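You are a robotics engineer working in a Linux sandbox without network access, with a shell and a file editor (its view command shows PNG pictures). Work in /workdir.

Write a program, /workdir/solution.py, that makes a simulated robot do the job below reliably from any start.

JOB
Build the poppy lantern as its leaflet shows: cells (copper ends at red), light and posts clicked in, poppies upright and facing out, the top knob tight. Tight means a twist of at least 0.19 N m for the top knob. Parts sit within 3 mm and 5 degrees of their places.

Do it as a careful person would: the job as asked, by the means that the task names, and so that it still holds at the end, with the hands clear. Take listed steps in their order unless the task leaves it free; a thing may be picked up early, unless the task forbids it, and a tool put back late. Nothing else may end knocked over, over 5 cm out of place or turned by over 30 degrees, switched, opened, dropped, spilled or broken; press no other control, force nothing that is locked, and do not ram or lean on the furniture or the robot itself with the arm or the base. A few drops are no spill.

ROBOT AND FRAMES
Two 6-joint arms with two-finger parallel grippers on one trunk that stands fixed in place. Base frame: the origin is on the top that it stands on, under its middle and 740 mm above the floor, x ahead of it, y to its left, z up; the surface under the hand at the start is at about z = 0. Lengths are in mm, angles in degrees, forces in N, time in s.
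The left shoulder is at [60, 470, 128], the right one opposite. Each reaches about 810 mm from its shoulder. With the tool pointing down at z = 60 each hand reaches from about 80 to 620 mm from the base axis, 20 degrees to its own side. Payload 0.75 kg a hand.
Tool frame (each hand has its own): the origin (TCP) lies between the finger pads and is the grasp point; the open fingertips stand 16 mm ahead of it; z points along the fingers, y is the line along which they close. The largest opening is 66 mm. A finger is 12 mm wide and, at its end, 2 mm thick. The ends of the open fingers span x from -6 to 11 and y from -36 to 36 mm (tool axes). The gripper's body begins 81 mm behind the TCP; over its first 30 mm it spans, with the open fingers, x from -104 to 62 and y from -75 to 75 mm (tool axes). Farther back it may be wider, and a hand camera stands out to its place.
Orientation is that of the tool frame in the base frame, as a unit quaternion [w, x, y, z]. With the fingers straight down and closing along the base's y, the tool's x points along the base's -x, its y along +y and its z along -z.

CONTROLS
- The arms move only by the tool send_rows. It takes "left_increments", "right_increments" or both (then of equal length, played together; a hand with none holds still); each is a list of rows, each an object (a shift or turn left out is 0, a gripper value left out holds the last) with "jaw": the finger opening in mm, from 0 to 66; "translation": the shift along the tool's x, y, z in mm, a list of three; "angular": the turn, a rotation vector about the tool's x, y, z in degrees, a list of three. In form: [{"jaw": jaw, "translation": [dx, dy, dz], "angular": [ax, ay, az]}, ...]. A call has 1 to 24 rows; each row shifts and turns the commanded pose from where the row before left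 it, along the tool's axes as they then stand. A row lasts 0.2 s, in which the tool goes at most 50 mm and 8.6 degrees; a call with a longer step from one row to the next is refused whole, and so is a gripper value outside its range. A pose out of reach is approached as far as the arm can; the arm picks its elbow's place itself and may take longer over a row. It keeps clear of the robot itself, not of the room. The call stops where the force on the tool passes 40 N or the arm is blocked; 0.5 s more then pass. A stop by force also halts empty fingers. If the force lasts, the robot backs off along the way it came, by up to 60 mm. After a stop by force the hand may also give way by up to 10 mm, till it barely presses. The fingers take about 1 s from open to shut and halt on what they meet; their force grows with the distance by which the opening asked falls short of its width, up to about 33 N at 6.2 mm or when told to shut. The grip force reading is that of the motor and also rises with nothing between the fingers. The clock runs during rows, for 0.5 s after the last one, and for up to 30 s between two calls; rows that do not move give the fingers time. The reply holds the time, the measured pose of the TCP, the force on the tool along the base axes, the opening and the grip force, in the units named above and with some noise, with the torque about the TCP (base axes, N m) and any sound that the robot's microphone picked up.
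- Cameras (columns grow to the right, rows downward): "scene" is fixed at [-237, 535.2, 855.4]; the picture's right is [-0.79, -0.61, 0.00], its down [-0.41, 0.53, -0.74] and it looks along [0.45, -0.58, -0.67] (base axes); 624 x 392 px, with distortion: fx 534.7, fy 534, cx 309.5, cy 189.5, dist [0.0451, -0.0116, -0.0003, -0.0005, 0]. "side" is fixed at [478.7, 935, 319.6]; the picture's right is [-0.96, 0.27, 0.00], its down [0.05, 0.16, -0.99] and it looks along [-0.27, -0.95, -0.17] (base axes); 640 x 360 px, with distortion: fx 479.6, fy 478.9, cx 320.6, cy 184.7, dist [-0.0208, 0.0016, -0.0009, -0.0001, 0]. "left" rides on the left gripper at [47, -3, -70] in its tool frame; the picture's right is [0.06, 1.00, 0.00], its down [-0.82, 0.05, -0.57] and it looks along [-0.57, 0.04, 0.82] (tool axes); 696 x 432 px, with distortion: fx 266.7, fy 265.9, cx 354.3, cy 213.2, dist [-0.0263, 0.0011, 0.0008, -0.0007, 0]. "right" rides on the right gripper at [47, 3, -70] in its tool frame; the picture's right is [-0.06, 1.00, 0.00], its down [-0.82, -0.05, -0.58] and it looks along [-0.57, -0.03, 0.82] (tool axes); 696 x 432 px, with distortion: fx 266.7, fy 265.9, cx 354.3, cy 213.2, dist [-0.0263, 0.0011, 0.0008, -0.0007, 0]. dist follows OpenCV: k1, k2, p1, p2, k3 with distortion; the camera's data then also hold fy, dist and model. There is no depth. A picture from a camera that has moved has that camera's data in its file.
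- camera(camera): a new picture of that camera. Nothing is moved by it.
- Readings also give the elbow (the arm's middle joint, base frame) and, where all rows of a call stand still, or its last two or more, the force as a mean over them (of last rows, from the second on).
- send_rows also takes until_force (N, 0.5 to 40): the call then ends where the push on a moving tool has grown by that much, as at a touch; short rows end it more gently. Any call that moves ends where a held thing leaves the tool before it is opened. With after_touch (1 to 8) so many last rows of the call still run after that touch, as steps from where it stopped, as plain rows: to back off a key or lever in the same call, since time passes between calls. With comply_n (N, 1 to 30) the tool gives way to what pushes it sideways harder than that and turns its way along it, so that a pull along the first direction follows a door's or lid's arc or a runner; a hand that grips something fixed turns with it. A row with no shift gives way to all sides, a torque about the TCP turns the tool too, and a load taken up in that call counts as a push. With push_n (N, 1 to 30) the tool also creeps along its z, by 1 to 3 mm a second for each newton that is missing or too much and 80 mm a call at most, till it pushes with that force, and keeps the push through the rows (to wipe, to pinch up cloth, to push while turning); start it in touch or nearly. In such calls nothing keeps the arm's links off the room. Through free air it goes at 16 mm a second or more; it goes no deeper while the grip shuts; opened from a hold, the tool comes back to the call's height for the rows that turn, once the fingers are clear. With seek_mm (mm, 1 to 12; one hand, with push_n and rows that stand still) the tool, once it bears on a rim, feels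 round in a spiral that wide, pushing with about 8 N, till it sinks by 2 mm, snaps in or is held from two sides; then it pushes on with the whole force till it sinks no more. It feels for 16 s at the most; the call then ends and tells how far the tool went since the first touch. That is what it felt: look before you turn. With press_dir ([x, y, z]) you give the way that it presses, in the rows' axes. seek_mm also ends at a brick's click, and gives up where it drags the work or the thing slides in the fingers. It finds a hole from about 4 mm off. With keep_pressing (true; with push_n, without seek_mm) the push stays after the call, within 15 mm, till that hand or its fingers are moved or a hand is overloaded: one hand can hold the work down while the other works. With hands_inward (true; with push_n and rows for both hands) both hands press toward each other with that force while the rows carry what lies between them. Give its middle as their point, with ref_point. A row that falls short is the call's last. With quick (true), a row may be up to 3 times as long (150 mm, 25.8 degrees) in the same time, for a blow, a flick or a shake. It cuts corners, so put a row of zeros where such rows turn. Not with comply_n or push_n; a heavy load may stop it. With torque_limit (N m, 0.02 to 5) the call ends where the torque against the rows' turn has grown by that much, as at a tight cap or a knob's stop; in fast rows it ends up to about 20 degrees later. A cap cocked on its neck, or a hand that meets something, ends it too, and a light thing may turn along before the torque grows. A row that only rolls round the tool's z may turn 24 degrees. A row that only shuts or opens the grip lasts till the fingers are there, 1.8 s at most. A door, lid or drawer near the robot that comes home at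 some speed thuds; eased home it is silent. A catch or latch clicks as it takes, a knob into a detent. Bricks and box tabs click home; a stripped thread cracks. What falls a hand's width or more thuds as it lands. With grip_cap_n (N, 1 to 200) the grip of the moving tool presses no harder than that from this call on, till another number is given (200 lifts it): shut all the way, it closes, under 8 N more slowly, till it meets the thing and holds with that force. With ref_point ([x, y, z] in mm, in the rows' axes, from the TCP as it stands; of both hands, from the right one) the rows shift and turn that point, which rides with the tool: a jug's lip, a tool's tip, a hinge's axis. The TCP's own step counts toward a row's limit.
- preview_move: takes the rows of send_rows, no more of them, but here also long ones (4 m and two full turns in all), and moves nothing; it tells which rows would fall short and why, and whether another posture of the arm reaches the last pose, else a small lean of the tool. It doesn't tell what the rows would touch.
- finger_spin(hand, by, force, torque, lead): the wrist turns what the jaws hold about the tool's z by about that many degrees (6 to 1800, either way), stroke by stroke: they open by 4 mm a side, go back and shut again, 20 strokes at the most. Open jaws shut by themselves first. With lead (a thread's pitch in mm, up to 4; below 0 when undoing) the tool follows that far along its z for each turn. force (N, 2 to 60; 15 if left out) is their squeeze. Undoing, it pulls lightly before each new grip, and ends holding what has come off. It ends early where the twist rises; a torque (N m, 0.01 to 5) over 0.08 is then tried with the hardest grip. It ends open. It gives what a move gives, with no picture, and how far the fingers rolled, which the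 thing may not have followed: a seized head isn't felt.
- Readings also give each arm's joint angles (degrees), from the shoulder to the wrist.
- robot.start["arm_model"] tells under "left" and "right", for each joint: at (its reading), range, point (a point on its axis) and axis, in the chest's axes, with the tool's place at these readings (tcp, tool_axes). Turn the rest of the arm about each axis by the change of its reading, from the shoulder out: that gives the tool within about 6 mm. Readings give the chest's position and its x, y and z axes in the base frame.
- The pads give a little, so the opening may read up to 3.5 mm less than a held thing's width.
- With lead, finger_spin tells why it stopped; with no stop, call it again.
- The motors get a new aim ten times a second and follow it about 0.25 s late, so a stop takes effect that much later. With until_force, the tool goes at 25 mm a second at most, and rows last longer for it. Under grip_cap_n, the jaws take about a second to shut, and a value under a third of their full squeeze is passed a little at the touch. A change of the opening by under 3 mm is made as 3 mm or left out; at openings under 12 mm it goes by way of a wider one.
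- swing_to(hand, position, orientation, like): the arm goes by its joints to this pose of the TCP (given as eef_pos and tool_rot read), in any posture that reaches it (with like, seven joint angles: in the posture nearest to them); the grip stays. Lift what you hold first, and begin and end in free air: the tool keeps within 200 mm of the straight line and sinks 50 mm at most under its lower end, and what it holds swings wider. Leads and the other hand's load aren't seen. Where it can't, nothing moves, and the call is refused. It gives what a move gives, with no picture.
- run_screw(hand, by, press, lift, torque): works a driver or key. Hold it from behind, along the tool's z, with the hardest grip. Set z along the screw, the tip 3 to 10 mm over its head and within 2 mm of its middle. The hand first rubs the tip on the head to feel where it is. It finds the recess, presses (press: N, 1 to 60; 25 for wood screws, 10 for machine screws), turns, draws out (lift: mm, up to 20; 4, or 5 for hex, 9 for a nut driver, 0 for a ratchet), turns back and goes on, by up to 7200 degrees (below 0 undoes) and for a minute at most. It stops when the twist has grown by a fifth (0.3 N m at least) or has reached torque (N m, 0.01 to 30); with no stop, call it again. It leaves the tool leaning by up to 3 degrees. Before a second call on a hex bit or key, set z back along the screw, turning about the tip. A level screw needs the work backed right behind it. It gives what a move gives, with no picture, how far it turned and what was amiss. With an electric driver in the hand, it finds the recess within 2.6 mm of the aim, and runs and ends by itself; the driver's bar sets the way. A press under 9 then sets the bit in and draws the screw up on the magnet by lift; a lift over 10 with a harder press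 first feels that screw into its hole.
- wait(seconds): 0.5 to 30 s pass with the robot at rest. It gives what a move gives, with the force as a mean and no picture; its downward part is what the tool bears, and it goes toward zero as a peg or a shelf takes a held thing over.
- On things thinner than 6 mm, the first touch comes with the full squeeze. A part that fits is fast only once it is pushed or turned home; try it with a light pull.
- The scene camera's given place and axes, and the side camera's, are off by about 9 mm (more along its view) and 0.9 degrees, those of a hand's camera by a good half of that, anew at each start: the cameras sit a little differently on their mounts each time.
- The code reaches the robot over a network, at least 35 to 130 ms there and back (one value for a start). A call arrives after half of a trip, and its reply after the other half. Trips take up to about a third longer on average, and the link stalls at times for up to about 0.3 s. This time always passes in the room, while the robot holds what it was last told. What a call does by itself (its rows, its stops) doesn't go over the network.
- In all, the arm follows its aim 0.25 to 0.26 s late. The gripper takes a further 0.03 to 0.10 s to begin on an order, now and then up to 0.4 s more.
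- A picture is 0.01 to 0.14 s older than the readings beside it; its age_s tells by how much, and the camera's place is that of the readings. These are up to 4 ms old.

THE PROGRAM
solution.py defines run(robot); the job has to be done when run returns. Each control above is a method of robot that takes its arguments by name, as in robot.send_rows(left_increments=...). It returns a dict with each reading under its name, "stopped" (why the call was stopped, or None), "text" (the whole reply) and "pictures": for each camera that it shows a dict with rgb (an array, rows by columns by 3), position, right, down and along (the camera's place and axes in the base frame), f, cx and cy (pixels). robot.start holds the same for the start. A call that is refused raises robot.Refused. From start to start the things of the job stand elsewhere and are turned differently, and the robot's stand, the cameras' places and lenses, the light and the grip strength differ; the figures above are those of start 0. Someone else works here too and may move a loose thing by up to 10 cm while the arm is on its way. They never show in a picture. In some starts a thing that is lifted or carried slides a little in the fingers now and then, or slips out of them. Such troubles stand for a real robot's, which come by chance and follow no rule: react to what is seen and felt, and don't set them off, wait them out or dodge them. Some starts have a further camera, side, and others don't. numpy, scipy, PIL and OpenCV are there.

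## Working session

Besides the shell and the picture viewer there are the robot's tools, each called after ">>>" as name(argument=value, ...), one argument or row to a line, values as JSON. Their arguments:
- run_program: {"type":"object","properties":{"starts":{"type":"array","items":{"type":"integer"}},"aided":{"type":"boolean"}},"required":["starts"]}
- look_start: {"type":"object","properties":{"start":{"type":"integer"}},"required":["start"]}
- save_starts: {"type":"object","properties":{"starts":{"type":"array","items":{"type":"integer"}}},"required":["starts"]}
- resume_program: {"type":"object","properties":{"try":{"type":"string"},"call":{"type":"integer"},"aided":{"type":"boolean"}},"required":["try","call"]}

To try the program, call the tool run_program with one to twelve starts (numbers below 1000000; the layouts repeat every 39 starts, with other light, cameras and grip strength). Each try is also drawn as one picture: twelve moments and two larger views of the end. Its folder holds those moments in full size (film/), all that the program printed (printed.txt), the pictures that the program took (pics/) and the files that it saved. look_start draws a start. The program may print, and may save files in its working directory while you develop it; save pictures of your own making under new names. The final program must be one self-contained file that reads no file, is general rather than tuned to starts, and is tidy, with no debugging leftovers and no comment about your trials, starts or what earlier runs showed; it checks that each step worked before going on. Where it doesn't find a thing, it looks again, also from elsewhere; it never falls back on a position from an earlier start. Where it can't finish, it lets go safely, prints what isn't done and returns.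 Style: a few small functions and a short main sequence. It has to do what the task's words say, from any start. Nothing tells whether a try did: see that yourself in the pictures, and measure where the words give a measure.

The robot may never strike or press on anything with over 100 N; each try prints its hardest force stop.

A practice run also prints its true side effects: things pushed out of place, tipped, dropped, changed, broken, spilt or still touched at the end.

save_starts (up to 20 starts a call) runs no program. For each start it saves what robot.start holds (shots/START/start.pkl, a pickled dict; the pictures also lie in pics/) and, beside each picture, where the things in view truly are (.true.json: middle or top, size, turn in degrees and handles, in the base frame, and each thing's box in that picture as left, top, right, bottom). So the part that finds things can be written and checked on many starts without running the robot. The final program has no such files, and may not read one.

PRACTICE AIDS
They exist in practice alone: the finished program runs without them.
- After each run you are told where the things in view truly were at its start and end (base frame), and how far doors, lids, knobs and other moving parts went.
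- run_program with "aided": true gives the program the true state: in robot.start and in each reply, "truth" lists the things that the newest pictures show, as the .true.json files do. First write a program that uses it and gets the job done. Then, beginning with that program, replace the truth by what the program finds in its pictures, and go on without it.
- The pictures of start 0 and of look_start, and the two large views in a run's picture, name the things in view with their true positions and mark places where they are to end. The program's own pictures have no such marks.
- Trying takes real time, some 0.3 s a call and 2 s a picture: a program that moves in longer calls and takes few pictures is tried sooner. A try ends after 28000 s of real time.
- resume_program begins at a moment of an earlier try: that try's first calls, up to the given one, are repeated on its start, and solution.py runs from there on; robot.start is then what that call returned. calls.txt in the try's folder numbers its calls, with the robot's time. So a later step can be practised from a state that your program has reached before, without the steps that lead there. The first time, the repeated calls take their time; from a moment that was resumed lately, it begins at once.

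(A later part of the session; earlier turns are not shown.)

```bash
cd /workdir && cat src/f_find.py src/g_calibrate.py
```

```text
# ---------------------------------------------------------------- finding things

def span(low, high, count):
    return np.linspace(low, high, count)


def fence(half_x, half_y, z, count=5):
    points = block(span(-half_x, half_x, count), span(-half_y, half_y, count), (z,))
    return points[(np.abs(points[:, :2]) == (half_x, half_y)).any(1)]


class Look:
    """How a thing at rest shows: (colour, weight, points) about its place on the table.

    period is the turn after which it looks the same; rests are the poses it may have about that place;
    spread is how far it may be from one of them.
    """

    def __init__(self, kind, probes, period, spread, rests=(np.eye(4),)):
        self.kind, self.probes, self.period, self.spread, self.rests = kind, probes, period, spread, rests


FLAT = 3, 3, .5, .3, .3, 4
LOOKS = {look.kind: look for look in [
    Look(BASE, [('dark', .8, block(span(-54, 54, 6), span(-54, 54, 6), (26,))), ('dark', -.8, fence(73, 73, 26)),
                ('red', .4, block((27.7,), (-29, -23, 23, 29), (36,)))], 360, FLAT),
    Look(FRAME, [('dark', 1, np.vstack([fence(47, 47, 6), ring(26, 6, 4)])), ('dark', -.6, square(23, 6)),
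                 ('dark', -.6, fence(66, 66, 6))], 90, FLAT),
    Look(ROOF, [('red', 1, block(span(-54, 54, 5), span(-54, 54, 5), (6,))), ('red', -1, fence(69, 69, 6))], 90, FLAT),
    Look(KNOB, [('dark', .6, ring(7, 16, 8)), ('dark', .4, ring(2, 26, 4)), ('dark', -1, ring(22, 16, 12))], 1,
         (3, 3, .5, .3, .3, 10), [turn('z', a) for a in (0, 15, 30)]),
    Look(CELL, [('blue', .6, block(span(-20, 4, 5), (-3, 3), (10,))), ('copper', .5, block((13, 20), (-3, 3), (10,))),
                ('blue', -.6, block((-16, 0), (-14, 14), (10,)))], 360, (3, 3, 3, .01, 6, 4),
         [shift(z=7), shift(z=14)]),
    Look(STICK, [('yellow', 1.5, block(span(-18, 18, 6), (-4, 4), (16,))),
                 ('pale', .4, block(span(-24, 24, 7), (0,), (10,))),
                 ('yellow', -1, np.vstack([block((-33, 33), (0,), (16,)), block((-10, 10), (-16, 16), (16,))]))],
         180, (3, 3, 3, 4, 5, 12), [shift(z=z) @ turn('y', lie) @ turn('z', a) @ shift(z=-35)
                                    for z in (10, 15) for lie in (-91, 91) for a in (0, 22, 45, 67)]),
    Look(POST, [('red', 1, block(span(-52, 38, 9), (-3, 3), (12,))), ('red', -1, block(span(-40, 40, 5), (-17, 17), (12,)))],
         180, (5, 3, 5, 2, 2, 2), [shift(z=7.5) @ turn('y', lie) @ shift(z=-47) for lie in (-90, 90)]),
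    Look(STAND, [('pale', 1, block(span(-102, -22, 4), span(-66, 66, 5), (6,))),
                 ('pale', -1, fence(74, 84, 6) - (45, 0, 0)), ('red', .3, block((0,), POST_SOCKETS, (60,)))], 360, FLAT),
    Look(RACK, [('pale', .3, fence(64, 45, 6)), ('pale', 1, block(RACK_SLOTS, (-34, 0, 34), (95,))),
                ('wood', -1, fence(60, 42, 6)), ('pale', -.5, fence(85, 62, 6)),
                ('pale', -.7, block((-72, -36, 0, 36, 72), (-34, 34), (95,)))], 180, FLAT),
    Look(LEAFLET, [('pale', 1, block((9,), span(-204, 204, 15), (6,))), ('pale', -1, block((-8,), span(-190, 190, 9), (6,))),
                   ('pale', -.3, block((6,), (-220, 220), (6,)))], 360, (3, 5, 1, .3, 1, 2), [turn('y', 25)])]}


class Chart:
    """The colours that some pictures agree on, over a part of the table."""
    CELL, RIM = 3, 75

    def __init__(self, views, low, high):
        self.views, self.layers = views, {}
        axes = [np.arange(a - self.CELL * self.RIM, b + self.CELL * self.RIM, self.CELL) for a, b in zip(low, high)]
        self.grid = np.dstack(np.meshgrid(*axes, 0., indexing='ij'))
        self.places = self.grid[self.RIM:-self.RIM, self.RIM:-self.RIM]

    def layer(self, colour, z):
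        if z not in self.layers:
            points, total = self.grid + (0, 0, z), 0
            for view in self.views:
                near = 9e4 / ((points - view.T[:3, 3]) ** 2).sum(2, keepdims=True)
                total = total + view.colours_at(points) * np.minimum(near, 2).astype(np.float32)
            self.layers[z] = np.moveaxis(total[..., :-1] / (total[..., -1:] + .02), 2, 0).copy()
        return self.layers[z][COLOURS.index(colour)]

    def places_like(self, look, count):
        """The best matching places for a look, as (score, pose on the table)."""
        rows, columns = self.places.shape[:2]
        best, yaws = np.full((rows, columns), -9, np.float32), np.zeros((rows, columns))
        for yaw in range(0, look.period, 4):
            score = np.zeros_like(best)
            for colour, weight, points in look.probes:
                cells = (apply(turn('z', yaw), points)[:, :2] / self.CELL).round().astype(int) + self.RIM
                score += weight / len(points) * sum(self.layer(colour, z)[i:i + rows, j:j + columns]
                                                    for (i, j), z in zip(cells, points[:, 2]))
            yaws[score > best] = yaw
            best = np.maximum(best, score)
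        peaks = np.argwhere(best == ndimage.maximum_filter(best, 9))
        peaks = sorted(map(tuple, peaks), key=lambda at: -best[at])[:count]
        return [(best[at], shift(*self.places[at]) @ turn('z', yaws[at])) for at in peaks]


def table_tone(views):
    """The colour of the table in these pictures: the commonest one on it."""
    points = block(span(80, 440, 40), span(-450, 200, 60), (0,))
    tones = []
    for view in views:
        uv, inside = view.pixels(apply(inv(view.T), points))
        tones.append(sample(view.tones, uv[None])[0, inside & view.clear(points, ())])
    tones = np.vstack(tones)
    hue = tones[:, ::2] - tones[:, 1:2]
    warm = hue[:, 0] - hue[:, 1] > .2
    return np.median(tones[warm & (norm(hue - np.median(hue[warm], 0), axis=1) < .08)], 0)


def best_views(kind, T, views, things, count=4):
    """The pictures that show most of a shape."""
    return sorted(views, key=lambda view: -view.outline(kind, T, things)[2].sum())[:count]


def best_fit(kind, guesses, spread, views, things=(), shaken=0, **options):
    """The best fit from these guesses, each also shaken a few times by its spread."""
    rng = np.random.default_rng(0)
    guesses = [*guesses] + [T @ twist(.6 * rng.normal(0, spread)) for T in guesses for _ in range(shaken)]
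    return max((Fit(kind, T, spread, views, things, **options) for T in guesses),
               key=lambda fit: fit.score * min(1, fit.seen / 30))


def find(kind, chart, things, count=1, riders=()):
    """Up to count things of this kind in the chart's pictures, apart from those known; riders may stand on them."""
    look, found = LOOKS[kind], []
    for match, place in chart.places_like(look, count + 2):
        if match > .5:
            guesses = [place @ rest for rest in look.rests]
            blockers = things + [Thing(rider, place @ T) for rider, T in riders]
            views = best_views(kind, guesses[0], chart.views, blockers)
            fit = best_fit(kind, guesses, look.spread, views, blockers, shaken=8 // len(guesses))
            found += [(match + fit.score, Thing(kind, fit.T))] * int(fit.score > .46)
            DEBUG.append((kind, match, fit.score, fit.T))
    chosen = []
    for merit, thing in sorted(found, key=lambda pair: -pair[0]):
        if merit > 1.05 and all(norm(thing.middle - t.middle) > 12 for t in things + chosen if t.kind is kind):
            chosen.append(thing)
    return chosen[:count]


def tint(view, colour, points, things):
    """How much of a colour a picture shows at these points, and how many of them it shows."""
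    return view.colours_at(points[None])[0, view.clear(points, things)].sum(0)[[COLOURS.index(colour), -1]]


MARKS = {BASE: ('red', block((27.7,), (-29, -23, 23, 29), (38,))), CELL: ('copper', block((13, 17, 21), (0,), (0,)))}
POPPY = block((0,), span(-14, 14, 5), span(50, 70, 5))


def facing(thing, views, things):
    """Above 0 where the red contacts, the copper end or the poppy show at the thing's +x, below 0 at its -x."""
    sums = np.full((2, 2), (0, 1.))
    for view, (side, half) in itertools.product(views, enumerate(QUARTERS[::2])):
        if thing.kind is PANE:
            toward = apply(inv(thing.T @ half), view.T[:3, 3]) - POPPY.mean(0)
            sums[side] += tint(view, 'red', apply(thing.T, POPPY), things) * max(0, toward[0] / norm(toward) - .15)
        elif thing.kind in MARKS:
            colour, points = MARKS[thing.kind]
            sums[side] += tint(view, colour, apply(thing.T @ half, points), things)
    front, back = (sums[:, 0] + .3) / sums[:, 1]
    return front - back


def table_edge(chart):
    """The y at which the table ends on the right."""
    x, y = chart.grid[:, 0, 0], chart.grid[0, :, 1]
    wood = chart.layer('wood', 0)[(x > 200) & (x < 480)].mean(0)
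    return y[np.argmin(np.cumsum(wood[y < -450] - .25))]


DEBUG = []


# ---------------------------------------------------------------- calibration

TABLE = (-30, -620), (600, 260)
JOINT_ERROR, MOUNT_ERROR = [1.5, 1.5, 1.5, 3, 3, 3], [5, 5, 5, .5, .5, .5]


def sight_base(view, near):
    """The base as one uncalibrated picture shows it, within 15 cm of a place."""
    chart = Chart([view], near[:2] - 150, near[:2] + 150)
    (_, place), = chart.places_like(LOOKS[BASE], 1)
    return best_fit(BASE, [place, place @ QUARTERS[1]], (6, 6, 10, 3, 3, 4), [view], shaken=2,
                    reaches=(14, 8, 4, 2.5), slack=.01)


def adjust(arms, sights, base):
    """Sets the arms' joint offsets and camera mounts so that all sights of the base agree.

    Returns the base's pose and the misfit of each sight.
    """
    terms = []
    for view, fit in sights:
        quarter = turn('z', 90 * round(heading((inv(base) @ fit.T)[:2, 0]) / 90))
        noise = np.linalg.inv(fit.sure) + np.diag([.2, .2, .2, .07, .07, .07]) ** 2
        terms.append((view, inv(fit.T) @ view.T, quarter, np.linalg.inv(np.linalg.cholesky(noise))))
    spread = np.r_[40, 40, 10, np.tile(JOINT_ERROR + MOUNT_ERROR, len(arms))]

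    def misfit(x):
        for arm, own in zip(arms, x[3:].reshape(-1, 12)):
            arm.offsets, arm.mount = own[:6], MOUNT[arm.hand] @ twist(own[6:])
        T = base @ shift(*x[:2]) @ turn('z', x[2])
        for view, *_ in terms:
            view.place()
        return np.concatenate([W @ untwist(seen @ inv(view.T) @ T @ Q) for view, seen, Q, W in terms] + [x / spread])

    x = least_squares(misfit, np.zeros(len(spread)), loss='soft_l1', x_scale=spread, max_nfev=25).x
    return base @ shift(*x[:2]) @ turn('z', x[2]), norm(misfit(x)[:-len(x)].reshape(-1, 6), axis=1)


def calibrate(arms, views, base):
    """Calibrates the arms on pictures of the base; returns its pose, or None if the pictures disagree."""
    sights = [(view, sight_base(view, base[:3, 3])) for view in views]
    for _ in range(2):
        sights = [(view, fit) for view, fit in sights if fit.score > .58 and fit.seen > 100]
        if any(sum(view.arm is arm for view, _ in sights) < 6 for arm in arms):
            return None
        base, misfit = adjust(arms, sights, base)
        DEBUG.append(misfit)
        for view in views:
            view.place()
        sights = [(view, Fit(BASE, base, (3, 3, 3, 1, 1, 1), [view], reaches=(10, 5, 2.5), slack=.01))
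                  for view in views]
    return base
```

```bash
cd /workdir && cat src/h_bench.py src/i_plan.py
```

```text
# ---------------------------------------------------------------- moving about and looking

PARK = {'left': shift(300, 400, 300) @ DOWN, 'right': shift(320, -400, 290) @ DOWN}
SURVEY = {'right': [(330, -420, 90), (290, -300, 90), (340, -200, 90), (210, -90, 90), (180, -130, -90),
                    (340, -190, -90), (280, -280, -90)],
          'left': [(330, 140, -90), (200, 80, -90), (280, 60, 90)]}
UNSEEN = Kind('unseen', [block((60, 700), (-400, 400), (0, 130)), block((200, 700), (-600, 600), (0, 130)),
                         block((530, 800), (-600, 700), (0, 280)), block((-400, 900), (-900, -560), (0, 900))], step=999)
BEYOND = Kind('beyond', [block((150, 800), (250, 800), (0, 70)), block((520, 800), (200, 800), (0, 280))], step=999)
SEATS = {(STAND, POST): [(shift(0, y, 19), 12) for y in POST_SOCKETS],
         (RACK, PANE): [(shift(x, 0, 5.5), 14) for x in RACK_SLOTS],
         (BASE, CELL): [(shift(0, y, 36), 12) for y in (-26, 26)],
         (BASE, STICK): [(shift(z=26.5), 12)],
         (BASE, POST): [(Q @ shift(46, 46, 26), 12) for Q in QUARTERS],
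         (BASE, PANE): [(Q @ shift(46, 0, 27), 102) for Q in QUARTERS],
         (BASE, FRAME): [(shift(z=121.3), 8)],
         (BASE, ROOF): [(shift(z=128), 41)],
         (BASE, KNOB): [(shift(z=165), 5)]}
COUNTS = {CELL: 2, STICK: 1, POST: 4, PANE: 4, FRAME: 1, ROOF: 1, KNOB: 1}
FAR = 3, 3, 1.5, .4, .4, 4
SPREADS = {BASE: FLAT, STAND: FAR, RACK: FAR, FRAME: FAR, ROOF: FAR, KNOB: (3, 3, 1.5, .3, .3, 10),
           CELL: (3, 3, 2, .01, 4, 4), STICK: (3, 3, 3, 4, 4, 12), POST: (1.5, 1.5, .7, .8, .8, 3),
           PANE: (1, 1, .5, .4, 1.5, 1)}


def ground(thing):
    """Puts a cell or the stick that seems to be sunk in the table level onto it."""
    rest = {CELL: 7, STICK: 9.7}.get(thing.kind)
    if rest and thing.middle[2] < rest + 1.5:
        thing.T = shift(z=rest - .5 - thing.middle[2]) @ thing.T


def view_pose(point, distance, bearing, slope, roll):
    """The tool pose whose camera sees a point from that bearing and slope, clear of the fingers."""
    return (shift(*point) @ turn('z', bearing) @ turn('y', slope) @ DOWN @ turn('z', roll) @ turn('y', 16)
            @ shift(.276 * distance - 47, 0, 70 - .961 * distance))


def travel(a, b):
    return norm((a - b) * (2, 1.5, 1.5, 1.2, 1.2, .5))


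class Bench:
    """The two arms, and what is known of the things on the table."""

    def __init__(self, robot):
        self.robot, self.arms = robot, [Arm(robot, 'right'), Arm(robot, 'left')]
        self.things, self.rng = [Thing(UNSEEN, np.eye(4))], np.random.default_rng(0)

    def other(self, arm):
        return self.arms[arm is self.arms[0]]

    def of_kind(self, kind):
        return [t for t in self.things if t.kind is kind]

    def besides(self, thing):
        return [t for t in self.things if t is not thing]

    def empty_seats(self, kind, carriers=(BASE, RACK, STAND)):
        seats = [Seat(carrier, place, depth) for carrier in self.things if carrier.kind in carriers
                 for place, depth in SEATS.get((carrier.kind, kind), ())]
        return [seat for seat in seats if all(norm(t.T[:3, 3] - seat.T[:3, 3]) > 10 for t in self.of_kind(kind))]

    def go(self, arm, T, yields=True):
        """Moves the tool to T through free space; the other arm makes way if need be and if it yields."""
        goal, other, body = arm.solve(T), self.other(arm), Space.body(arm.width, arm.load)
        if goal is None:
            raise Trouble('a place is out of reach')
        space = Space(arm, self.things, other)
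        free = space.gap(goal, body) >= min(60 if yields else 25, Space(arm, self.things).gap(goal, body))
        way = space.route(goal, body) if free else None
        if way is None and not yields:
            return False
        if way is None:
            self.go(other, PARK[other.hand], yields=False)
            way = Space(arm, self.things, other).route(goal, body)
        if way is None:
            raise Trouble(f'the {arm.hand} arm has no free way')
        arm.glide(way)
        return True

    def viewpoints(self, arm, point, distances, slopes, ignore=None, count=60):
        """Free tool poses, with their joint angles, from which the camera has the point in sight."""
        space, body, found = Space(arm, self.things, self.other(arm)), Space.body(arm.width, arm.load), []
        for _ in range(60 * count):
            T = view_pose(point, *self.rng.uniform(*np.transpose([distances, (-180, 180), slopes, (-60, 60)])))
            q = arm.solve(T)
            if q is not None and space.gap(q, body) > 25:
                eye = (T @ arm.mount)[:3, 3]
                if not any(t.kind.hides(apply(inv(t.T), eye), apply(inv(t.T), [point]))[0]
                           for t in self.things if t is not ignore and t.kind is not UNSEEN):
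                    found.append((T, q))
            if len(found) == count:
                break
        return found

    def look_from(self, arm, T):
        self.go(arm, T)
        return arm.look()

    def overview(self, arm):
        views = [self.look_from(arm, shift(x, y, 270) @ turn('z', yaw) @ DOWN) for x, y, yaw in SURVEY[arm.hand]]
        arm.wood = table_tone(views)
        return views

    def circle(self, arm, point, count=8):
        """Pictures of a point from postures that differ as much as they can."""
        choice = self.viewpoints(arm, point, (200, 330), (0, 50), count=150)
        chosen = sorted(choice, key=lambda c: travel(c[1], arm.q))[:1]
        while len(chosen) < min(count, len(choice)):
            chosen.append(max(choice, key=lambda c: min(travel(c[1], q) for _, q in chosen)))
        return [self.look_from(arm, T) for T, _ in sorted(chosen, key=lambda c: -c[1][5])]

    def roam(self):
        """Pictures of the whole table, from places drawn afresh."""
        views = []
        for x, y in (360, -430), (170, -330), (360, -230), (170, -170), (330, -60), (170, 0), (360, 40), (250, 120):
            arm = self.arms[y >= 0]
            choice = self.viewpoints(arm, np.array([x, y, 0]), (300, 400), (0, 40), count=6)
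            if choice:
                views.append(self.look_from(arm, min(choice, key=lambda c: travel(c[1], arm.q))[0]))
        return views

    def park(self):
        for arm in sorted(self.arms, key=lambda arm: arm.T[2, 3]):
            if arm.adrift:
                arm.resync()
            self.go(arm, PARK[arm.hand])

    def learn_arms(self):
        """Calibrates the arms on the base; returns the pictures that show the whole table."""
        views, close = [], []
        for attempt in range(3):
            for arm in self.arms:
                self.park()
                views += self.overview(arm)
                (_, base), = Chart([v for v in views if v.arm is self.arms[0]], *TABLE).places_like(LOOKS[BASE], 1)
                close += self.circle(arm, base[:3, 3] + 21 * UP)
            if calibrate(self.arms, views + close, base) is not None:
                return views
        raise Trouble('the cameras could not be calibrated')

    def blockers(self, thing):
        hands = [Thing(hand_kind(round(arm.width)), arm.T) for arm in self.arms]
        loads = [Thing(arm.load.kind, arm.T @ arm.load.grip) for arm in self.arms if arm.load not in (None, thing)]
        return self.besides(thing) + hands + loads

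    def riders(self, carrier):
        return [t for t in self.things if t.seat and t.seat.carrier is carrier]

    def move(self, thing, T):
        for rider in self.riders(thing):
            rider.T = T @ inv(thing.T) @ rider.T
        thing.T = T

    def locate(self, thing, views, scale=1.):
        """Corrects a thing's pose by these pictures; tells whether they show it."""
        spread, blockers = scale * np.array(SPREADS[thing.kind]), self.blockers(thing)
        guesses = [thing.T]
        if thing.kind is PANE and scale == 1:
            guesses += [thing.seat.T @ shift(x) @ turn('y', lean) for x in (-4, 0, 4) for lean in (-3, 0, 3)]
        fit = best_fit(thing.kind, guesses, spread, views, blockers, shaken=8 // len(guesses))
        log('  locate', thing.kind.name, fit.score, fit.seen, untwist(inv(thing.T) @ fit.T))  #dev
        if fit.score < .62 and scale == 1:
            wide = best_fit(thing.kind, [thing.T], spread * 3, views, blockers, shaken=24, reaches=(14, 8, 4, 2.5))
            log('  wide', wide.score, wide.seen, untwist(inv(thing.T) @ wide.T))  #dev
            fit = wide if wide.score > fit.score + .04 and wide.seen > .7 * fit.seen else fit
        if fit.score < .5 or fit.seen < 20:
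            return False
        self.move(thing, fit.T)
        ground(thing)
        return True

    def count(self, kind):
        return len(self.of_kind(kind) + [arm for arm in self.arms if arm.load and arm.load.kind is kind])

    def search_seats(self, kind, carriers, views):
        """Looks in the empty seats of these carriers for missing things of a kind."""
        found = []
        for seat in self.empty_seats(kind, carriers) if self.count(kind) < COUNTS[kind] else ():
            guesses = [seat.T @ turn('y', lean) for lean in ((-3, 0, 3) if kind is PANE else (0,))]
            near = best_views(kind, seat.T, views, self.things)
            fit = best_fit(kind, guesses, SPREADS[kind], near, self.things, shaken=2, reaches=(5, 3, 2.5))
            log('  seat', kind.name, seat.carrier.kind.name, fit.score, fit.seen)  #dev
            found += [(fit.score, Thing(kind, fit.T, seat))] * int(fit.score > .42)
        found = [thing for _, thing in sorted(found, key=lambda pair: -pair[0])][:COUNTS[kind] - self.count(kind)]
        self.things += found
        return found

    def find_carrier(self, kind, chart):
        """Finds the base, the stand or the rack, which takes along what it carries."""
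        for known in self.of_kind(kind):
            if not self.locate(known, best_views(kind, known.T, chart.views, self.besides(known))):
                riders = [(t.kind, t.seat.place) for t in self.riders(known)]
                for found in find(kind, chart, [], riders=riders):
                    twins = [found.T @ Q for Q in QUARTERS[::2 if kind is RACK else 4]]
                    self.move(known, max(twins, key=lambda T: T[:3, 0] @ known.T[:3, 0]))
        if not self.of_kind(kind):
            riders = [(PANE, place) for place, _ in SEATS.get((kind, PANE), ()) if kind is RACK]
            self.things += find(kind, chart, self.things, riders=riders)

    def take_stock(self, views):
        """Finds everything on the table anew."""
        chart = Chart(views, *TABLE)
        self.things = [t for t in self.things if t.kind not in (UNSEEN, *COUNTS) or t.seat and t.seat.carrier]
        if not self.things:
            self.things = [Thing(WALL, shift(y=table_edge(chart))), Thing(BEYOND, np.eye(4))]
        for kind in BASE, STAND, RACK:
            self.find_carrier(kind, chart)
        if not self.of_kind(LEAFLET):
            self.things += find(LEAFLET, chart, self.things)
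        self.search_seats(POST, (STAND,), views)
        panes = self.search_seats(PANE, (RACK,), views)
        if sum(facing(pane, views, self.besides(pane)) for pane in panes) < 0:
            for pane in panes:
                pane.T, pane.seat.place = pane.T @ QUARTERS[2], pane.seat.place @ QUARTERS[2]
        for kind in ROOF, FRAME, KNOB, CELL, STICK, POST:
            if self.count(kind) < COUNTS[kind]:
                self.things += find(kind, chart, self.things, COUNTS[kind] - self.count(kind))
        for thing in self.things:
            ground(thing)
        for t in self.things: log(t.kind.name, t.middle, heading(t.T[:2, 0]), t.T[:3, 2], facing(t, views, self.besides(t))) if not t.home else 0  #dev
        keep('stock', views, self.things)  #dev

    def survey(self):
        """Calibrates the arms and looks till everything is found."""
        self.take_stock(self.learn_arms())
        for _ in range(3):
            if all(self.count(kind) == COUNTS.get(kind, 1) for kind in LOOKS) and self.count(PANE) == COUNTS[PANE]:
                break
            self.rescan()
        if not self.of_kind(BASE):
            raise Trouble('the base was not found')

    def rescan(self):
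        self.park()
        self.things.append(Thing(UNSEEN, np.eye(4)))
        self.take_stock(self.roam())


# ---------------------------------------------------------------- choosing grasps

LEANS = 0, -15, 15, -30, 30, -45, 45, -60, 60
LYING = turn('y', -90)
HOVER = 55


def turns(axis, angles):
    return [turn(axis, angle) for angle in angles]


def grasps(points, frames, leans, beyond, across=3):
    """Tool poses from above, the fingertips so far beyond a point, each with a cost; the first point is best."""
    return [(shift(*point) @ frame @ turn('y', lean) @ DOWN @ shift(-across, 0, beyond - 15 - abs(lean) / 30),
             norm(np.subtract(point, points[0])) / 8) for point in points for frame in frames for lean in leans]


class Part:
    """How a kind of thing is handled.

    dip is how far the fingers go down around it; twins are the turns that leave it the same;
    rests are its poses when it is set down on the table for a new grasp.
    """

    def __init__(self, kind, width, dip, grasps, twins, rests=()):
        self.kind, self.width, self.dip, self.grasps, self.twins, self.rests = kind, width, dip, grasps, twins, rests
        self.opening = max(width + 11, 17)
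        self.body = Space.body(self.opening)


def crosswise(rolls):
    return [turn('z', roll) @ inv(LYING) @ half for roll in rolls for half in QUARTERS[::2]]


EIGHTHS = turns('z', range(0, 360, 45))
PARTS = {part.kind: part for part in [
    Part(CELL, 14, 15, grasps(block((0, -6, 6, -12, 12), (0,), (0,)), QUARTERS[::2], LEANS[:7], 4.5),
         turns('x', (0, -11, 11, -22, 22, -33, 33)), [E @ shift(z=7) for E in EIGHTHS]),
    Part(STICK, 18, 19, grasps(block((0,), (0,), (42, 50, 30)), crosswise((0, -14, 14)), LEANS, 5.5),
         QUARTERS, [E @ shift(z=10) @ turn('y', -91.5) @ shift(z=-30) for E in EIGHTHS]),
    Part(POST, 16, 34, grasps([(0, 0, 82)], QUARTERS[:1], LEANS, 11) + grasps([(0, 0, 66)], crosswise((0,)), LEANS, 5),
         QUARTERS, [E @ shift(z=8) @ LYING @ shift(z=-46) for E in EIGHTHS]),
    Part(PANE, 3, 22, grasps(block((0,), (0, -12, 12), (83,)), QUARTERS[1::2], LEANS, 10), QUARTERS[:1]),
    Part(FRAME, 21, 25, grasps([(0, 0, 17)], turns('z', (0, 22, 45, 68)), LEANS[:7], 6), QUARTERS, QUARTERS[:1]),
    Part(ROOF, 28, 16, grasps([(0, 0, 31)], turns('z', (0, 22, 45, 68)), LEANS[:7], 6), QUARTERS, QUARTERS[:1]),
    Part(KNOB, 24, 25, grasps([(0, 0, 14.5)], [turn('z', 22.5)], LEANS, 7, 0), EIGHTHS, QUARTERS[:1])]}


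def topside(thing):
    """The roll of a round thing that brings its upper side to +x, where its grasps come from."""
    return turn('z', heading(thing.T[2, :2]) if thing.kind is STICK else 0)


def strain(q, T):
    """How awkward a posture is: by the tool's lean, a stretched elbow and joints near their ends."""
    near = np.maximum(0, 15 - np.minimum(q - LOWEST, HIGHEST - q))
    return 6 * (1 + T[2, 2]) + max(0, 45 - q[2]) / 12 + near.sum() / 10 + abs(q[3]) / 90 + abs(q[5]) / 400


class Planner:
    """Finds the arm and the grasp that take a thing to a seat, if need be by way of another place."""

    def __init__(self, bench, thing):
        self.bench, self.thing, self.part = bench, thing, PARTS[thing.kind]
        self.spaces = {arm: Space(arm, bench.besides(thing)) for arm in bench.arms}
        self.spin = topside(thing)
        self.grasps = [self.spin @ G for G, _ in self.part.grasps]
        self.extras = [extra for _, extra in self.part.grasps] + [0]

    def cost(self, arm, T, depth):
        """What it costs to come straight down to the tool pose T; infinite without reach or room."""
        way, gaps = [], []
        for z in 0, 8, self.part.dip, depth + 25, max(HOVER, depth + 30):
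            way.append(arm.solve(shift(z=z) @ T))
            if way[-1] is None:
                return np.inf
        for q in way + [way[3] - RUN_UP]:
            gaps.append(self.spaces[arm].gap(q, self.part.body))
            if gaps[-1] < (2 if len(gaps) > 1 else -1):
                return np.inf
        return strain(way[0], T) + max(0, 1 - gaps[0]) + max(0, 8 - min(gaps[1:])) / 2

    def options(self, T, depth, holds):
        """For each hold (arm, grasp's index) that works with the thing at T: its cost and the best twin."""
        found = {}
        for arm, k in holds:
            cost, i = min((self.cost(arm, T @ S @ self.grasps[k], depth), i) for i, S in enumerate(self.part.twins))
            if cost < np.inf:
                found[arm, k] = cost + self.extras[k] / 2, self.part.twins[i]
        return found

    def stations(self):
        """Free places where the thing can be set down: near the right arm, and between the arms."""
        kind, space = self.thing.kind, self.spaces[self.bench.arms[0]]
        seats = self.bench.empty_seats(kind, (BASE, RACK) if kind is PANE else (STAND,))
        if kind is PANE:
            return seats + [Seat(seat.carrier, seat.place @ QUARTERS[2], seat.depth) for seat in seats]
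        spots, radius = block(span(130, 450, 17), span(-380, 160, 28), (0,)), max(norm(kind.half[:2]), kind.half[2])
        room = np.array([space.clearance(np.array([[x, y, 5, radius]])) for x, y, _ in spots])
        chosen = {np.argmax(np.minimum(room, 45) - norm(spots - (x, y, 0), axis=1) / 6)
                  for x, y in ((230, -120), (330, -280), (200, 20))}
        return seats + [Seat(None, shift(*spots[k]) @ rest @ inv(self.spin))
                        for k in chosen if room[k] > 8 for rest in self.part.rests]

    def plan(self, seats):
        """The next move toward one of the seats: the arm, its grasp, where to, and the twin to put there."""
        thing = self.thing
        holds = list(itertools.product(self.bench.arms, range(len(self.grasps))))
        if thing.grip is None:
            here = self.options(thing.T, thing.seat.depth if thing.seat else 0, holds)
        else:
            here = {(arm, len(self.grasps)): (0, np.eye(4)) for arm in self.bench.arms if arm.load is thing}
            self.grasps.append(inv(thing.grip))
        moves = [(here[h][0] + 1.5 * cost, h, seat, twin)
                 for seat in seats for h, (cost, twin) in self.endings(seat, here).items()]
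        if min((move[0] for move in moves), default=np.inf) > (10 if thing.grip is None else 14):
            finish = {}
            for seat in seats:
                for h, (cost, _) in self.endings(seat, holds).items():
                    finish[h] = min(1.5 * cost, finish.get(h, np.inf))
            useful = sorted(here, key=lambda h: here[h][0])[:12] + sorted(finish, key=finish.get)[:20]
            for seat in self.stations():
                there = self.options(seat.T, seat.depth, dict.fromkeys(useful))
                onward = min((there[h][0] + finish[h] for h in there if h in finish),
                             default=30 + norm(seat.T[:2, 3] - (250, -170)) / 20)
                moves += [(here[h][0] + there[h][0] + 4 + onward, h, seat, there[h][1]) for h in there if h in here]
        if not moves:
            raise Trouble(f'no grasp takes the {thing.kind.name} on')
        cost, (arm, k), seat, twin = min(moves, key=lambda move: move[0])
        self.total = cost  #dev
        return arm, here[arm, k][1] @ self.grasps[k], seat, twin

    def endings(self, seat, holds):
        """The options at a final seat; the knob has to be held along its axis to be turned."""
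        upright = [h for h in holds if self.thing.kind is not KNOB or self.grasps[h[1]][2, 2] < -.99]
        return self.options(seat.T, seat.depth, upright)
```

```bash
cd /workdir && cat src/j_build.py src/x_dev.py src/y4.py src/y5.py; cat pr.sh zs.sh show.py
```

```text
# ---------------------------------------------------------------- handling

FINGERTIP = 3, 0, 10


def state(arm, ref):  #dev
    r = arm.reply; h = arm.hand  #dev
    return untwist(arm.T @ inv(ref))[3:], arm.T[:3, 3] - ref[:3, 3], 'F', np.array(r[h + '_wrist_force']), 'w', arm.width, r[h + '_gripper_force']  #dev


def holds(arm, kind):
    return PARTS[kind].width / 3 < arm.width < PARTS[kind].width + 4


def lower(arm, T, z, depth, clicks):
    """Goes down step by step from the height z over T, till the load clicks or is borne."""
    free = min(arm.support, 6)
    while not arm.clicked and arm.height(T) > -4 and arm.height(T) - z < 20:
        z -= 10 if 15 < z < depth - 15 else 3
        arm.plumb(T, z)
        log('  z', z, *state(arm, T))  #dev
        inside = 8 < arm.height(T) < depth - 15 or clicks and arm.height(T) < 7.5
        if arm.support > free + (7 if not inside else 22 if clicks else 12):
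            break


def push_home(arm, T, depth, clicks):
    """Lowers the load into its seat, which the tool pose T stands for; tells whether it is home."""
    arm.clicked = False
    low = LOW.get(arm.load.kind, 3)  #dev
    lower(arm, T, depth + 2.5, depth, clicks)
    for _ in range(2):
        if clicks and not arm.clicked and arm.height(T) > -4:
            if not arm.adrift:
                arm.plumb(T, arm.height(T) - 1.5)
            arm.feel(22)
            log('  seek', *state(arm, T))  #dev
    if not arm.adrift:
        arm.plumb(T, arm.height(T) - 1)
    return arm.clicked if clicks else -4 < arm.height(T) < low


LOW = {KNOB: 25}  #dev


class Builder(Bench):
    """Takes parts to their seats."""
    last = None

    def see(self, thing, views, scale=1.):
        if not self.locate(thing, views, scale):
            keep('lost', views, [thing])  #dev
            if thing.kind in COUNTS:
                self.things.remove(thing)
            raise Trouble(f'the {thing.kind.name} is not where it was')

    def pick(self, arm, thing, G):
        """Takes a thing with the grasp G, unless it turns out to lie so differently that another may be needed."""
        part, depth, before = PARTS[thing.kind], thing.seat.depth if thing.seat else 0, thing.T
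        G = inv(topside(thing)) @ G
        arm.jaw(part.opening)
        self.go(arm, shift(z=HOVER) @ thing.T @ topside(thing) @ G)
        views = [arm.look()]
        if thing.seat and thing.seat.carrier:
            self.locate(thing.seat.carrier, views)
        self.see(thing, views)
        if thing.kind is CELL: log('  facing', facing(thing, views, self.besides(thing)))  #dev
        if thing.kind is CELL and facing(thing, views, self.besides(thing)) < -.2:
            thing.T = thing.T @ QUARTERS[2]
        if norm(apply(thing.T, thing.kind.middle + (9, 0, 0)) - apply(before, thing.kind.middle + (9, 0, 0))) > 14:
            return False
        arm.settle(shift(z=part.dip) @ thing.T @ topside(thing) @ G, FINGERTIP, .8)
        views.append(arm.look())
        self.see(thing, views, .5)
        keep('pick', views, [thing])  #dev
        T = thing.T @ topside(thing) @ G
        arm.plumb(T, 0, 5)
        log('  down', *state(arm, T))  #dev
        arm.jaw(0)
        log('  shut', *state(arm, T))  #dev
        self.things.remove(thing)
        if not holds(arm, thing.kind):
            arm.jaw(part.opening)
            arm.rise(T, HOVER)
            raise Trouble(f'the fingers missed the {thing.kind.name}')
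        arm.load, thing.grip, thing.seat = thing, inv(arm.T) @ thing.T, None
        arm.rise(T, depth + 30)
        log('  up', *state(arm, shift(z=depth + 30) @ T))  #dev
        self.check_grip(arm, [arm.look()])
        return True

    def check_grip(self, arm, views, scale=1.):
        """Finds how the load sits in the hand, whose own picture is the last; tells whether it was seen."""
        thing, tool, blockers = arm.load, views[-1].tool, self.blockers(arm.load)
        if not holds(arm, thing.kind):
            raise Trouble(f'the {thing.kind.name} has slipped out')
        spread = scale * np.array([2, 2, 2, .01 if thing.kind is CELL else 2.5, 2.5, 8 if thing.kind is STICK else 2.5])
        guesses = [tool @ thing.grip @ E for E in EIGHTHS[:2 if thing.kind is STICK else 1]]
        fit = best_fit(thing.kind, guesses, spread, views, blockers, shaken=4, slack=.15)
        log('  grip', fit.score, fit.seen, untwist(inv(tool @ thing.grip) @ fit.T))  #dev
        if fit.score < .6:
            slides = [tool @ shift(x, 0, z) @ turn('y', a) @ thing.grip
                      for x, z, a in block((-5, 0, 5), (-4, 2, 8), (-10, 0, 10))]
            wide = best_fit(thing.kind, slides, spread, views, blockers, slack=.15)
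            log('  slid?', wide.score, wide.seen, untwist(inv(tool @ thing.grip) @ wide.T))  #dev
            fit = wide if wide.score > fit.score + .04 and wide.seen > .7 * fit.seen else fit
        seen = fit.score > .5
        if seen:
            thing.grip = inv(arm.T) @ fit.T
        thing.T = arm.T @ thing.grip
        keep('grip', views, [thing])  #dev
        return seen

    def watch(self, arm, point):
        """A picture of a point from the side, by the other arm, if that gets near enough."""
        other = self.other(arm)
        choice = self.viewpoints(other, point, (200, 330), (50, 78), count=30)
        for T, _ in sorted(choice, key=lambda c: travel(c[1], other.q) + .5 * norm(c[0][:3, 3] - point))[:3]:
            if self.go(other, T, yields=False):
                return [other.look()]
        return []

    def sight(self, arm, seat):
        """Measures the seat's carrier and the load in the same pictures; tells whether the load was seen."""
        carrier = seat.carrier
        views = self.watch(arm, apply(seat.T, (0, 0, seat.depth + 10))) + [arm.look()]
        self.see(carrier, views)
        for view in views:
            fit = Fit(carrier.kind, carrier.T, (.7, .7, .7, .25, .25, .25), [view], self.blockers(carrier), (4, 2.5), .01)
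            log('  anchor', view.arm.hand, fit.score, fit.seen, untwist(inv(carrier.T) @ fit.T))  #dev
            if fit.score > .5:
                view.T, view.tool = carrier.T @ inv(fit.T) @ view.T, carrier.T @ inv(fit.T) @ view.tool
        if arm.load.kind in (PANE, CELL): log('  facing', facing(Thing(arm.load.kind, arm.T @ arm.load.grip), views, self.blockers(arm.load)))  #dev
        return self.check_grip(arm, views, .7)

    def set_down(self, arm, T):
        arm.settle(shift(z=5) @ T, FINGERTIP, 2)
        arm.plumb(T, -2.5, 3)
        log('  set', *state(arm, T))  #dev
        return T

    def insert(self, arm, seat, twin):
        thing = arm.load
        for attempt in range(5):
            if not self.sight(arm, seat):
                continue
            T = seat.T @ twin @ inv(thing.grip)
            arm.settle(shift(z=seat.depth + 2.5) @ T, apply(thing.grip, (0, 0, thing.kind.bottom)), .4)
            if push_home(arm, T, seat.depth, seat.carrier.kind is BASE and thing.kind in (CELL, STICK, POST)):
                return T
            log('BLOCKED')  #dev
            keep('blocked', [self.other(arm).look(), arm.look()], [Thing(thing.kind, arm.T @ thing.grip), seat.carrier])  #dev
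            arm.rise(T, seat.depth + 25)
        raise Trouble(f'the {thing.kind.name} does not go in')

    def place(self, arm, seat, twin):
        thing, part = arm.load, PARTS[arm.load.kind]
        self.go(arm, shift(z=seat.depth + 25) @ seat.T @ twin @ inv(thing.grip))
        T = self.insert(arm, seat, twin) if seat.carrier else self.set_down(arm, seat.T @ twin @ inv(thing.grip))
        arm.jaw(part.opening)
        log('  open', *state(arm, T))  #dev
        arm.load, thing.grip, thing.T, thing.seat = None, None, seat.T, seat
        self.things.append(thing)
        arm.rise(T, HOVER)
        views = [self.other(arm).look(), arm.look()]
        fit = best_fit(thing.kind, [seat.T], (2, 2, 3, 3, 3, 3), views, self.blockers(thing), shaken=6)
        log('  placed', fit.score, fit.seen, untwist(inv(seat.T) @ fit.T))  #dev
        keep('placed', views, [Thing(thing.kind, fit.T), *self.of_kind(BASE)])  #dev

    def advance(self, kind):
        """Moves one part of a kind on: into the lantern, or to a place where it can be grasped better."""
        held = [arm.load for arm in self.arms if arm.load]
        loose = sorted((t for t in self.of_kind(kind) if not t.home), key=lambda t: norm(t.middle - SHOULDER['right']))
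        if not held + loose:
            raise Trouble(f'a {kind.name} was not found')
        thing = min(held + loose, key=lambda t: t is not self.last and t not in held)
        seats, self.last = self.empty_seats(kind, (BASE,)), thing
        arm, G, seat, twin = Planner(self, thing).plan(seats)
        if not held:
            log('PICK', thing.kind.name, arm.hand, 'lean', np.degrees(np.arccos(-(thing.T @ G)[2, 2])), seat in seats, 'call', self.robot.n)  #dev
            self.pick(arm, thing, G)
        else:
            log('PLACE lean', np.degrees(np.arccos(-(seat.T @ twin @ inv(thing.grip))[2, 2])), seat in seats, 'call', self.robot.n)  #dev
            self.place(arm, seat, twin)
            thing.home = seat in seats

    def recover(self):
        """Gets the hands clear after a setback, and finds out how things stand."""
        for arm in self.arms:
            if arm.load:
                arm.note(self.robot.wait(seconds=1.5))
                arm.load = arm.load if holds(arm, arm.load.kind) else None
            if not arm.load:
                arm.jaw(max(arm.width, 30))
        self.rescan()

    def fit_all(self, kind):
        setbacks = 0
        for _ in range(8 * COUNTS[kind] + 16):
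            if sum(t.home for t in self.of_kind(kind)) == COUNTS[kind]:
                return
            checkpoint(self, kind)  #dev
            try:
                self.advance(kind)
            except Trouble as trouble:
                setbacks += 1
                print(f'Setback: {trouble}.')
                if setbacks > 2:
                    break
                self.recover()
        raise Trouble(f'a {kind.name} could not be fitted')


import pickle, time, traceback, io, os, sys
np.set_printoptions(suppress=True, linewidth=250, precision=2)
REC = []; NOTES = []
def log(*a):
    s = ' '.join(str(np.round(x, 2) if isinstance(x, (float, np.floating)) else x) for x in a)
    print(' '.join(s.replace('[ ', '[').replace('[ ', '[').replace('[ ', '[').split()).rjust(0) if not s.startswith(' ') else ' ' + ' '.join(s.split()).replace('[ ', '['), flush=True)
class Spy:
    def __init__(s, robot): s.robot, s.start, s.Refused, s.n, s.known, s.where, s.tcp = robot, robot.start, robot.Refused, 0, set(robot.start), {}, {}; s.track(robot.start)
    def track(s, r):
        for h in 'left', 'right':
            if h + '_eef_pos' in r: s.tcp[h] = np.array(r[h + '_eef_pos'])
        for t in r.get('truth') or []:
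            if 'centre' not in t or t['name'].split()[-1] not in 'base pane frame roof cell stick post knob rack stand'.split(): continue
            c = np.array(t['centre'], float); old = s.where.setdefault(t['name'], []); full = len(old) >= {'poppy pane': 4, 'grooved post': 4, 'lantern cell': 2}.get(t['name'], 1)
            d = min((norm(c - o) for o in old), default=1e3)
            if d > 8:
                if full and min(norm(c - p) for p in s.tcp.values()) > 110: log('TRUTH moved', t['name'], min(old, key=lambda o: norm(c - o)), '->', c, 'tilt', t['tilt'], 'call', s.n)
                old.append(c)
    def __getattr__(s, name):
        def call(**k):
            r = getattr(s.robot, name)(**k); s.n += 1; s.last = r
            if name == 'camera': s.track(r)
            else: s.track({a: b for a, b in r.items() if a != 'truth'})
            extra = {a: b for a, b in r.items() if a not in s.known and a not in ('truth', 'taken') and 'allow a turn' not in a and 'mean force' not in a and not a.startswith('stopped in')}
            if extra or r.get('stopped'): log('   CALL', s.n, name, str(r.get('stopped'))[:140], *extra.values())
            return r
        return call
def keep(tag, views, items):
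    REC.append((tag, [(cv2.imencode('.png', v.rgb)[1], v.arm.hand, v.T.copy(), v.tool.copy(), v.focus, v.centre, v.dist, v.arm.width, v.arm.wood, v.arm.mount) for v in views], [(t.kind.name, t.T.copy()) for t in items]))
ALL = {k.name: k for k in list(globals().values()) if isinstance(k, Kind)}
STATES = {}
def checkpoint(B, kind):
    pack = lambda t: t and dict(kind=t.kind.name, T=t.T, grip=t.grip, home=t.home, seat=t.seat and (t.seat.carrier and t.seat.carrier.kind.name, t.seat.place, t.seat.depth))
    STATES[B.robot.n] = dict(kind=kind.name, things=[pack(t) for t in B.things], arms=[dict(offsets=a.offsets, mount=a.mount, wood=a.wood, aim=a.aim, lead=a.lead, adrift=a.adrift, load=pack(a.load)) for a in B.arms])
def restore(B, st):
    def unpack(d):
        if d is None: return None
        t = Thing(ALL[d['kind']], d['T'], d['seat']); t.grip, t.home = d['grip'], d['home']; return t
    B.things = [unpack(d) for d in st['things']]
    for t in B.things:
        if t.seat: t.seat = Seat(t.seat[0] and B.of_kind(ALL[t.seat[0]])[0], *t.seat[1:])
    for a, d in zip(B.arms, st['arms']): a.__dict__.update(d, load=unpack(d['load']))
    return ALL[st['kind']]
def run(robot):
    spy = Spy(robot)
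    try: main(spy)
    except Exception: traceback.print_exc(file=sys.stdout)
    pickle.dump(REC, open('rec.pkl', 'wb')); pickle.dump(STATES, open('states.pkl', 'wb'))
    for _ in range(30): print(' ' * 90)
_ins = Builder.insert
def insert(self, arm, seat, twin):
    T = _ins(self, arm, seat, twin)
    if arm.load.kind is KNOB:
        base = self.of_kind(BASE)[0]
        checkpoint(self, KNOB); log('KNOB on at call', self.robot.n)
        keep('home', [self.other(arm).look(), arm.look()], [Thing(arm.load.kind, arm.T @ arm.load.grip), base])
        for _ in range(2):
            arm.note(self.robot.finger_spin(hand=arm.hand, by=1440, force=15, torque=.3, lead=1.0)); log('  spin', *state(arm, T), arm.reply[arm.hand + '_torque'])
            log('TEXT', ' '.join(l for l in arm.reply['text'].split('\n') if not l.startswith(('left_', 'right_', 'chest'))))
            keep('spun', [self.other(arm).look(), arm.look()], [Thing(arm.load.kind, arm.T @ arm.load.grip), base])
            if arm.reply['stopped']: break
        arm.aim, arm.adrift = arm.reading - sag(arm.reading), True
    return T
Builder.insert = insert
def main(robot):
    B = Builder(robot); B.survey(); log('calls', robot.n)
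    for kind in COUNTS: B.fit_all(kind)
    B.park()
def truth(robot, h='left'):
    r = robot.camera(camera=h)
    return [(t['name'][-4:], *t['centre'], t['yaw']) for t in r['truth'] if t['name'] in ('top knob', 'lantern base', 'lantern roof')]
def roll(arm, angle, step=22, **options):
    count = int(np.ceil(abs(angle) / step)); row = {'angular': [0, 0, round(angle / count, 2)]}
    arm.note(arm.robot.send_rows(**{arm.hand + '_increments': [row] * count}, **options))
    arm.aim[5] += count * row['angular'][2]
def main(robot):
    B = Builder(robot); restore(B, pickle.load(open('/workdir/runs/019_start3/states.pkl', 'rb'))[565])
    arm = B.arms[0]; arm.aim = arm.reading - sag(arm.reading); arm.resync(); T0 = forward('right', [67.39, -0.7, 98.19, 1.36, 82.22, -13.04]); log(arm.q, truth(robot))
    def show(tag):
        r = arm.reply; log(tag, 't', r['time_s'], 'j6', arm.q[5], 'lag', arm.goal[5] - arm.q[5], 'd', arm.T[:3, 3] - T0[:3, 3], 'F', r['right_wrist_force'][2], 'M', r['right_torque'][2], 'w', arm.width)
    q0 = arm.q[5]; 
    for off in 5, 4, 3, 2.2, 1.5, .8:
        T = shift(y=off) @ T0 @ turn('z', -135 - q0)
        arm.glide([inverse(arm.hand, shift(z=15) @ T)]); arm.settle(shift(z=5) @ T, (0, 0, 20), .3); show('settled')
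        for z in 2, -1, -4, -6:
            arm.plumb(T, z)
            if arm.support > 9: break
        show('down'); log(truth(robot))
        arm.rise(T, 9); show('up'); t = truth(robot); log(t)
        if t[1][3] > 146: break
#!/bin/bash
# pr.sh RUN : one line per pick/place
python - "$@" <<'P'
import sys,re
for r in sys.argv[1:]:
    out='== '+r
    for l in open(f'/workdir/runs/{r}/printed.txt'):
        n=[float(x) for x in re.findall(r'-?\d+\.?\d*',l)]; w=l.split()
        if not w: continue
        if w[0]=='PICK': out+='\n%d %s %s%d'%(n[-1],w[1][:5],w[-7+1][:1] if 0 else ('L' if ' left ' in l else 'R'),n[0])+('' if 'True' in l else '~')
        elif w[0]=='PLACE': out+=' >%d'%n[0]+('' if 'True' in l else '~')
        elif w[0] in('locate','grip','placed','wide','slid?'): out+=' %s%d'%({'locate':w[1][0],'grip':'g','placed':'P','wide':'W','slid?':'S'}[w[0]],100*n[0])+('(%.0f,%.0f)'%(max(map(abs,n[2:5])),max(map(abs,n[5:8]))) if max(map(abs,n[2:5]))>2.5 or max(map(abs,n[5:8]))>4 else '')
        elif w[0]=='seek': out+=' seek%.0f'%n[5]
        elif w[0]=='open': out+=' @%.0f'%n[5]
        elif w[0]=='facing': out+=' f%d'%(100*n[0])
        elif w[0]=='CALL' and ('snap' in l or 'click' in l): out+=' *'
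        elif w[0]=='CALL' and ('sank' in l or w[3]=='None' and w[4].startswith('[')): pass
        elif w[0] in('CALL','TRUTH','Setback:','BLOCKED','Traceback','KNOB','Not','Done') or 'Error' in w[0] or 'Trouble' in w[0]: out+=' <'+l.strip()[:150]+'>'
    print(out)
P
#!/bin/bash
# zs.sh RUN kind : descents as z/height/Fz
awk -v k="$2" '/^PICK/{on=($2==k)} on' /workdir/runs/$1/printed.txt | python -c "
import sys,re
out=''
for l in sys.stdin:
    n=[float(x) for x in re.findall(r'-?\d+\.?\d*',l)]; w=l.split()
    if not w: continue
    if w[0] in('PLACE','BLOCKED'): out+=('\n' if w[0]=='PLACE' else ' B\n')
    elif w[0]=='z': out+=' %d/%.0f/%.0f'%(n[0],n[6],n[9])+('(%.1f,%.1f)'%(n[4],n[5]) if n[9]>9 else '')
    elif w[0]=='seek': out+=' SEEK/%.0f/%.0f'%(n[5],n[8])
    elif 'snap' in l or 'click' in l: out+=' *'
print(out)"
# show.py RUN tag kind first count [radius] [size] [cols] [z]: overlay crops
from dev import *
run,tag,name,first,count=sys.argv[1:6]; a=[float(x) for x in sys.argv[6:]]+[None]*4; rad,size,cols=a[0] or 80,int(a[1] or 400),int(a[2] or 4)
P=[r for r in rec(run) if r[0] in tag.split(',') and r[2] and r[2][0][0] and r[2][0][0].name.startswith(name)]; print(len(P),[p[0] for p in P][int(first):][:int(count)])
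ims=[]
for tag,V,I in P[int(first):][:int(count)]:
    I=[i for i in I if i[0]]; c=apply(I[0][1],I[0][0].middle if a[3] is None else (0,0,a[3]))
    ims+=[draw(v,I,c,rad,size,.6) for v in V]
save('v/a.png',grid(ims,cols))
```

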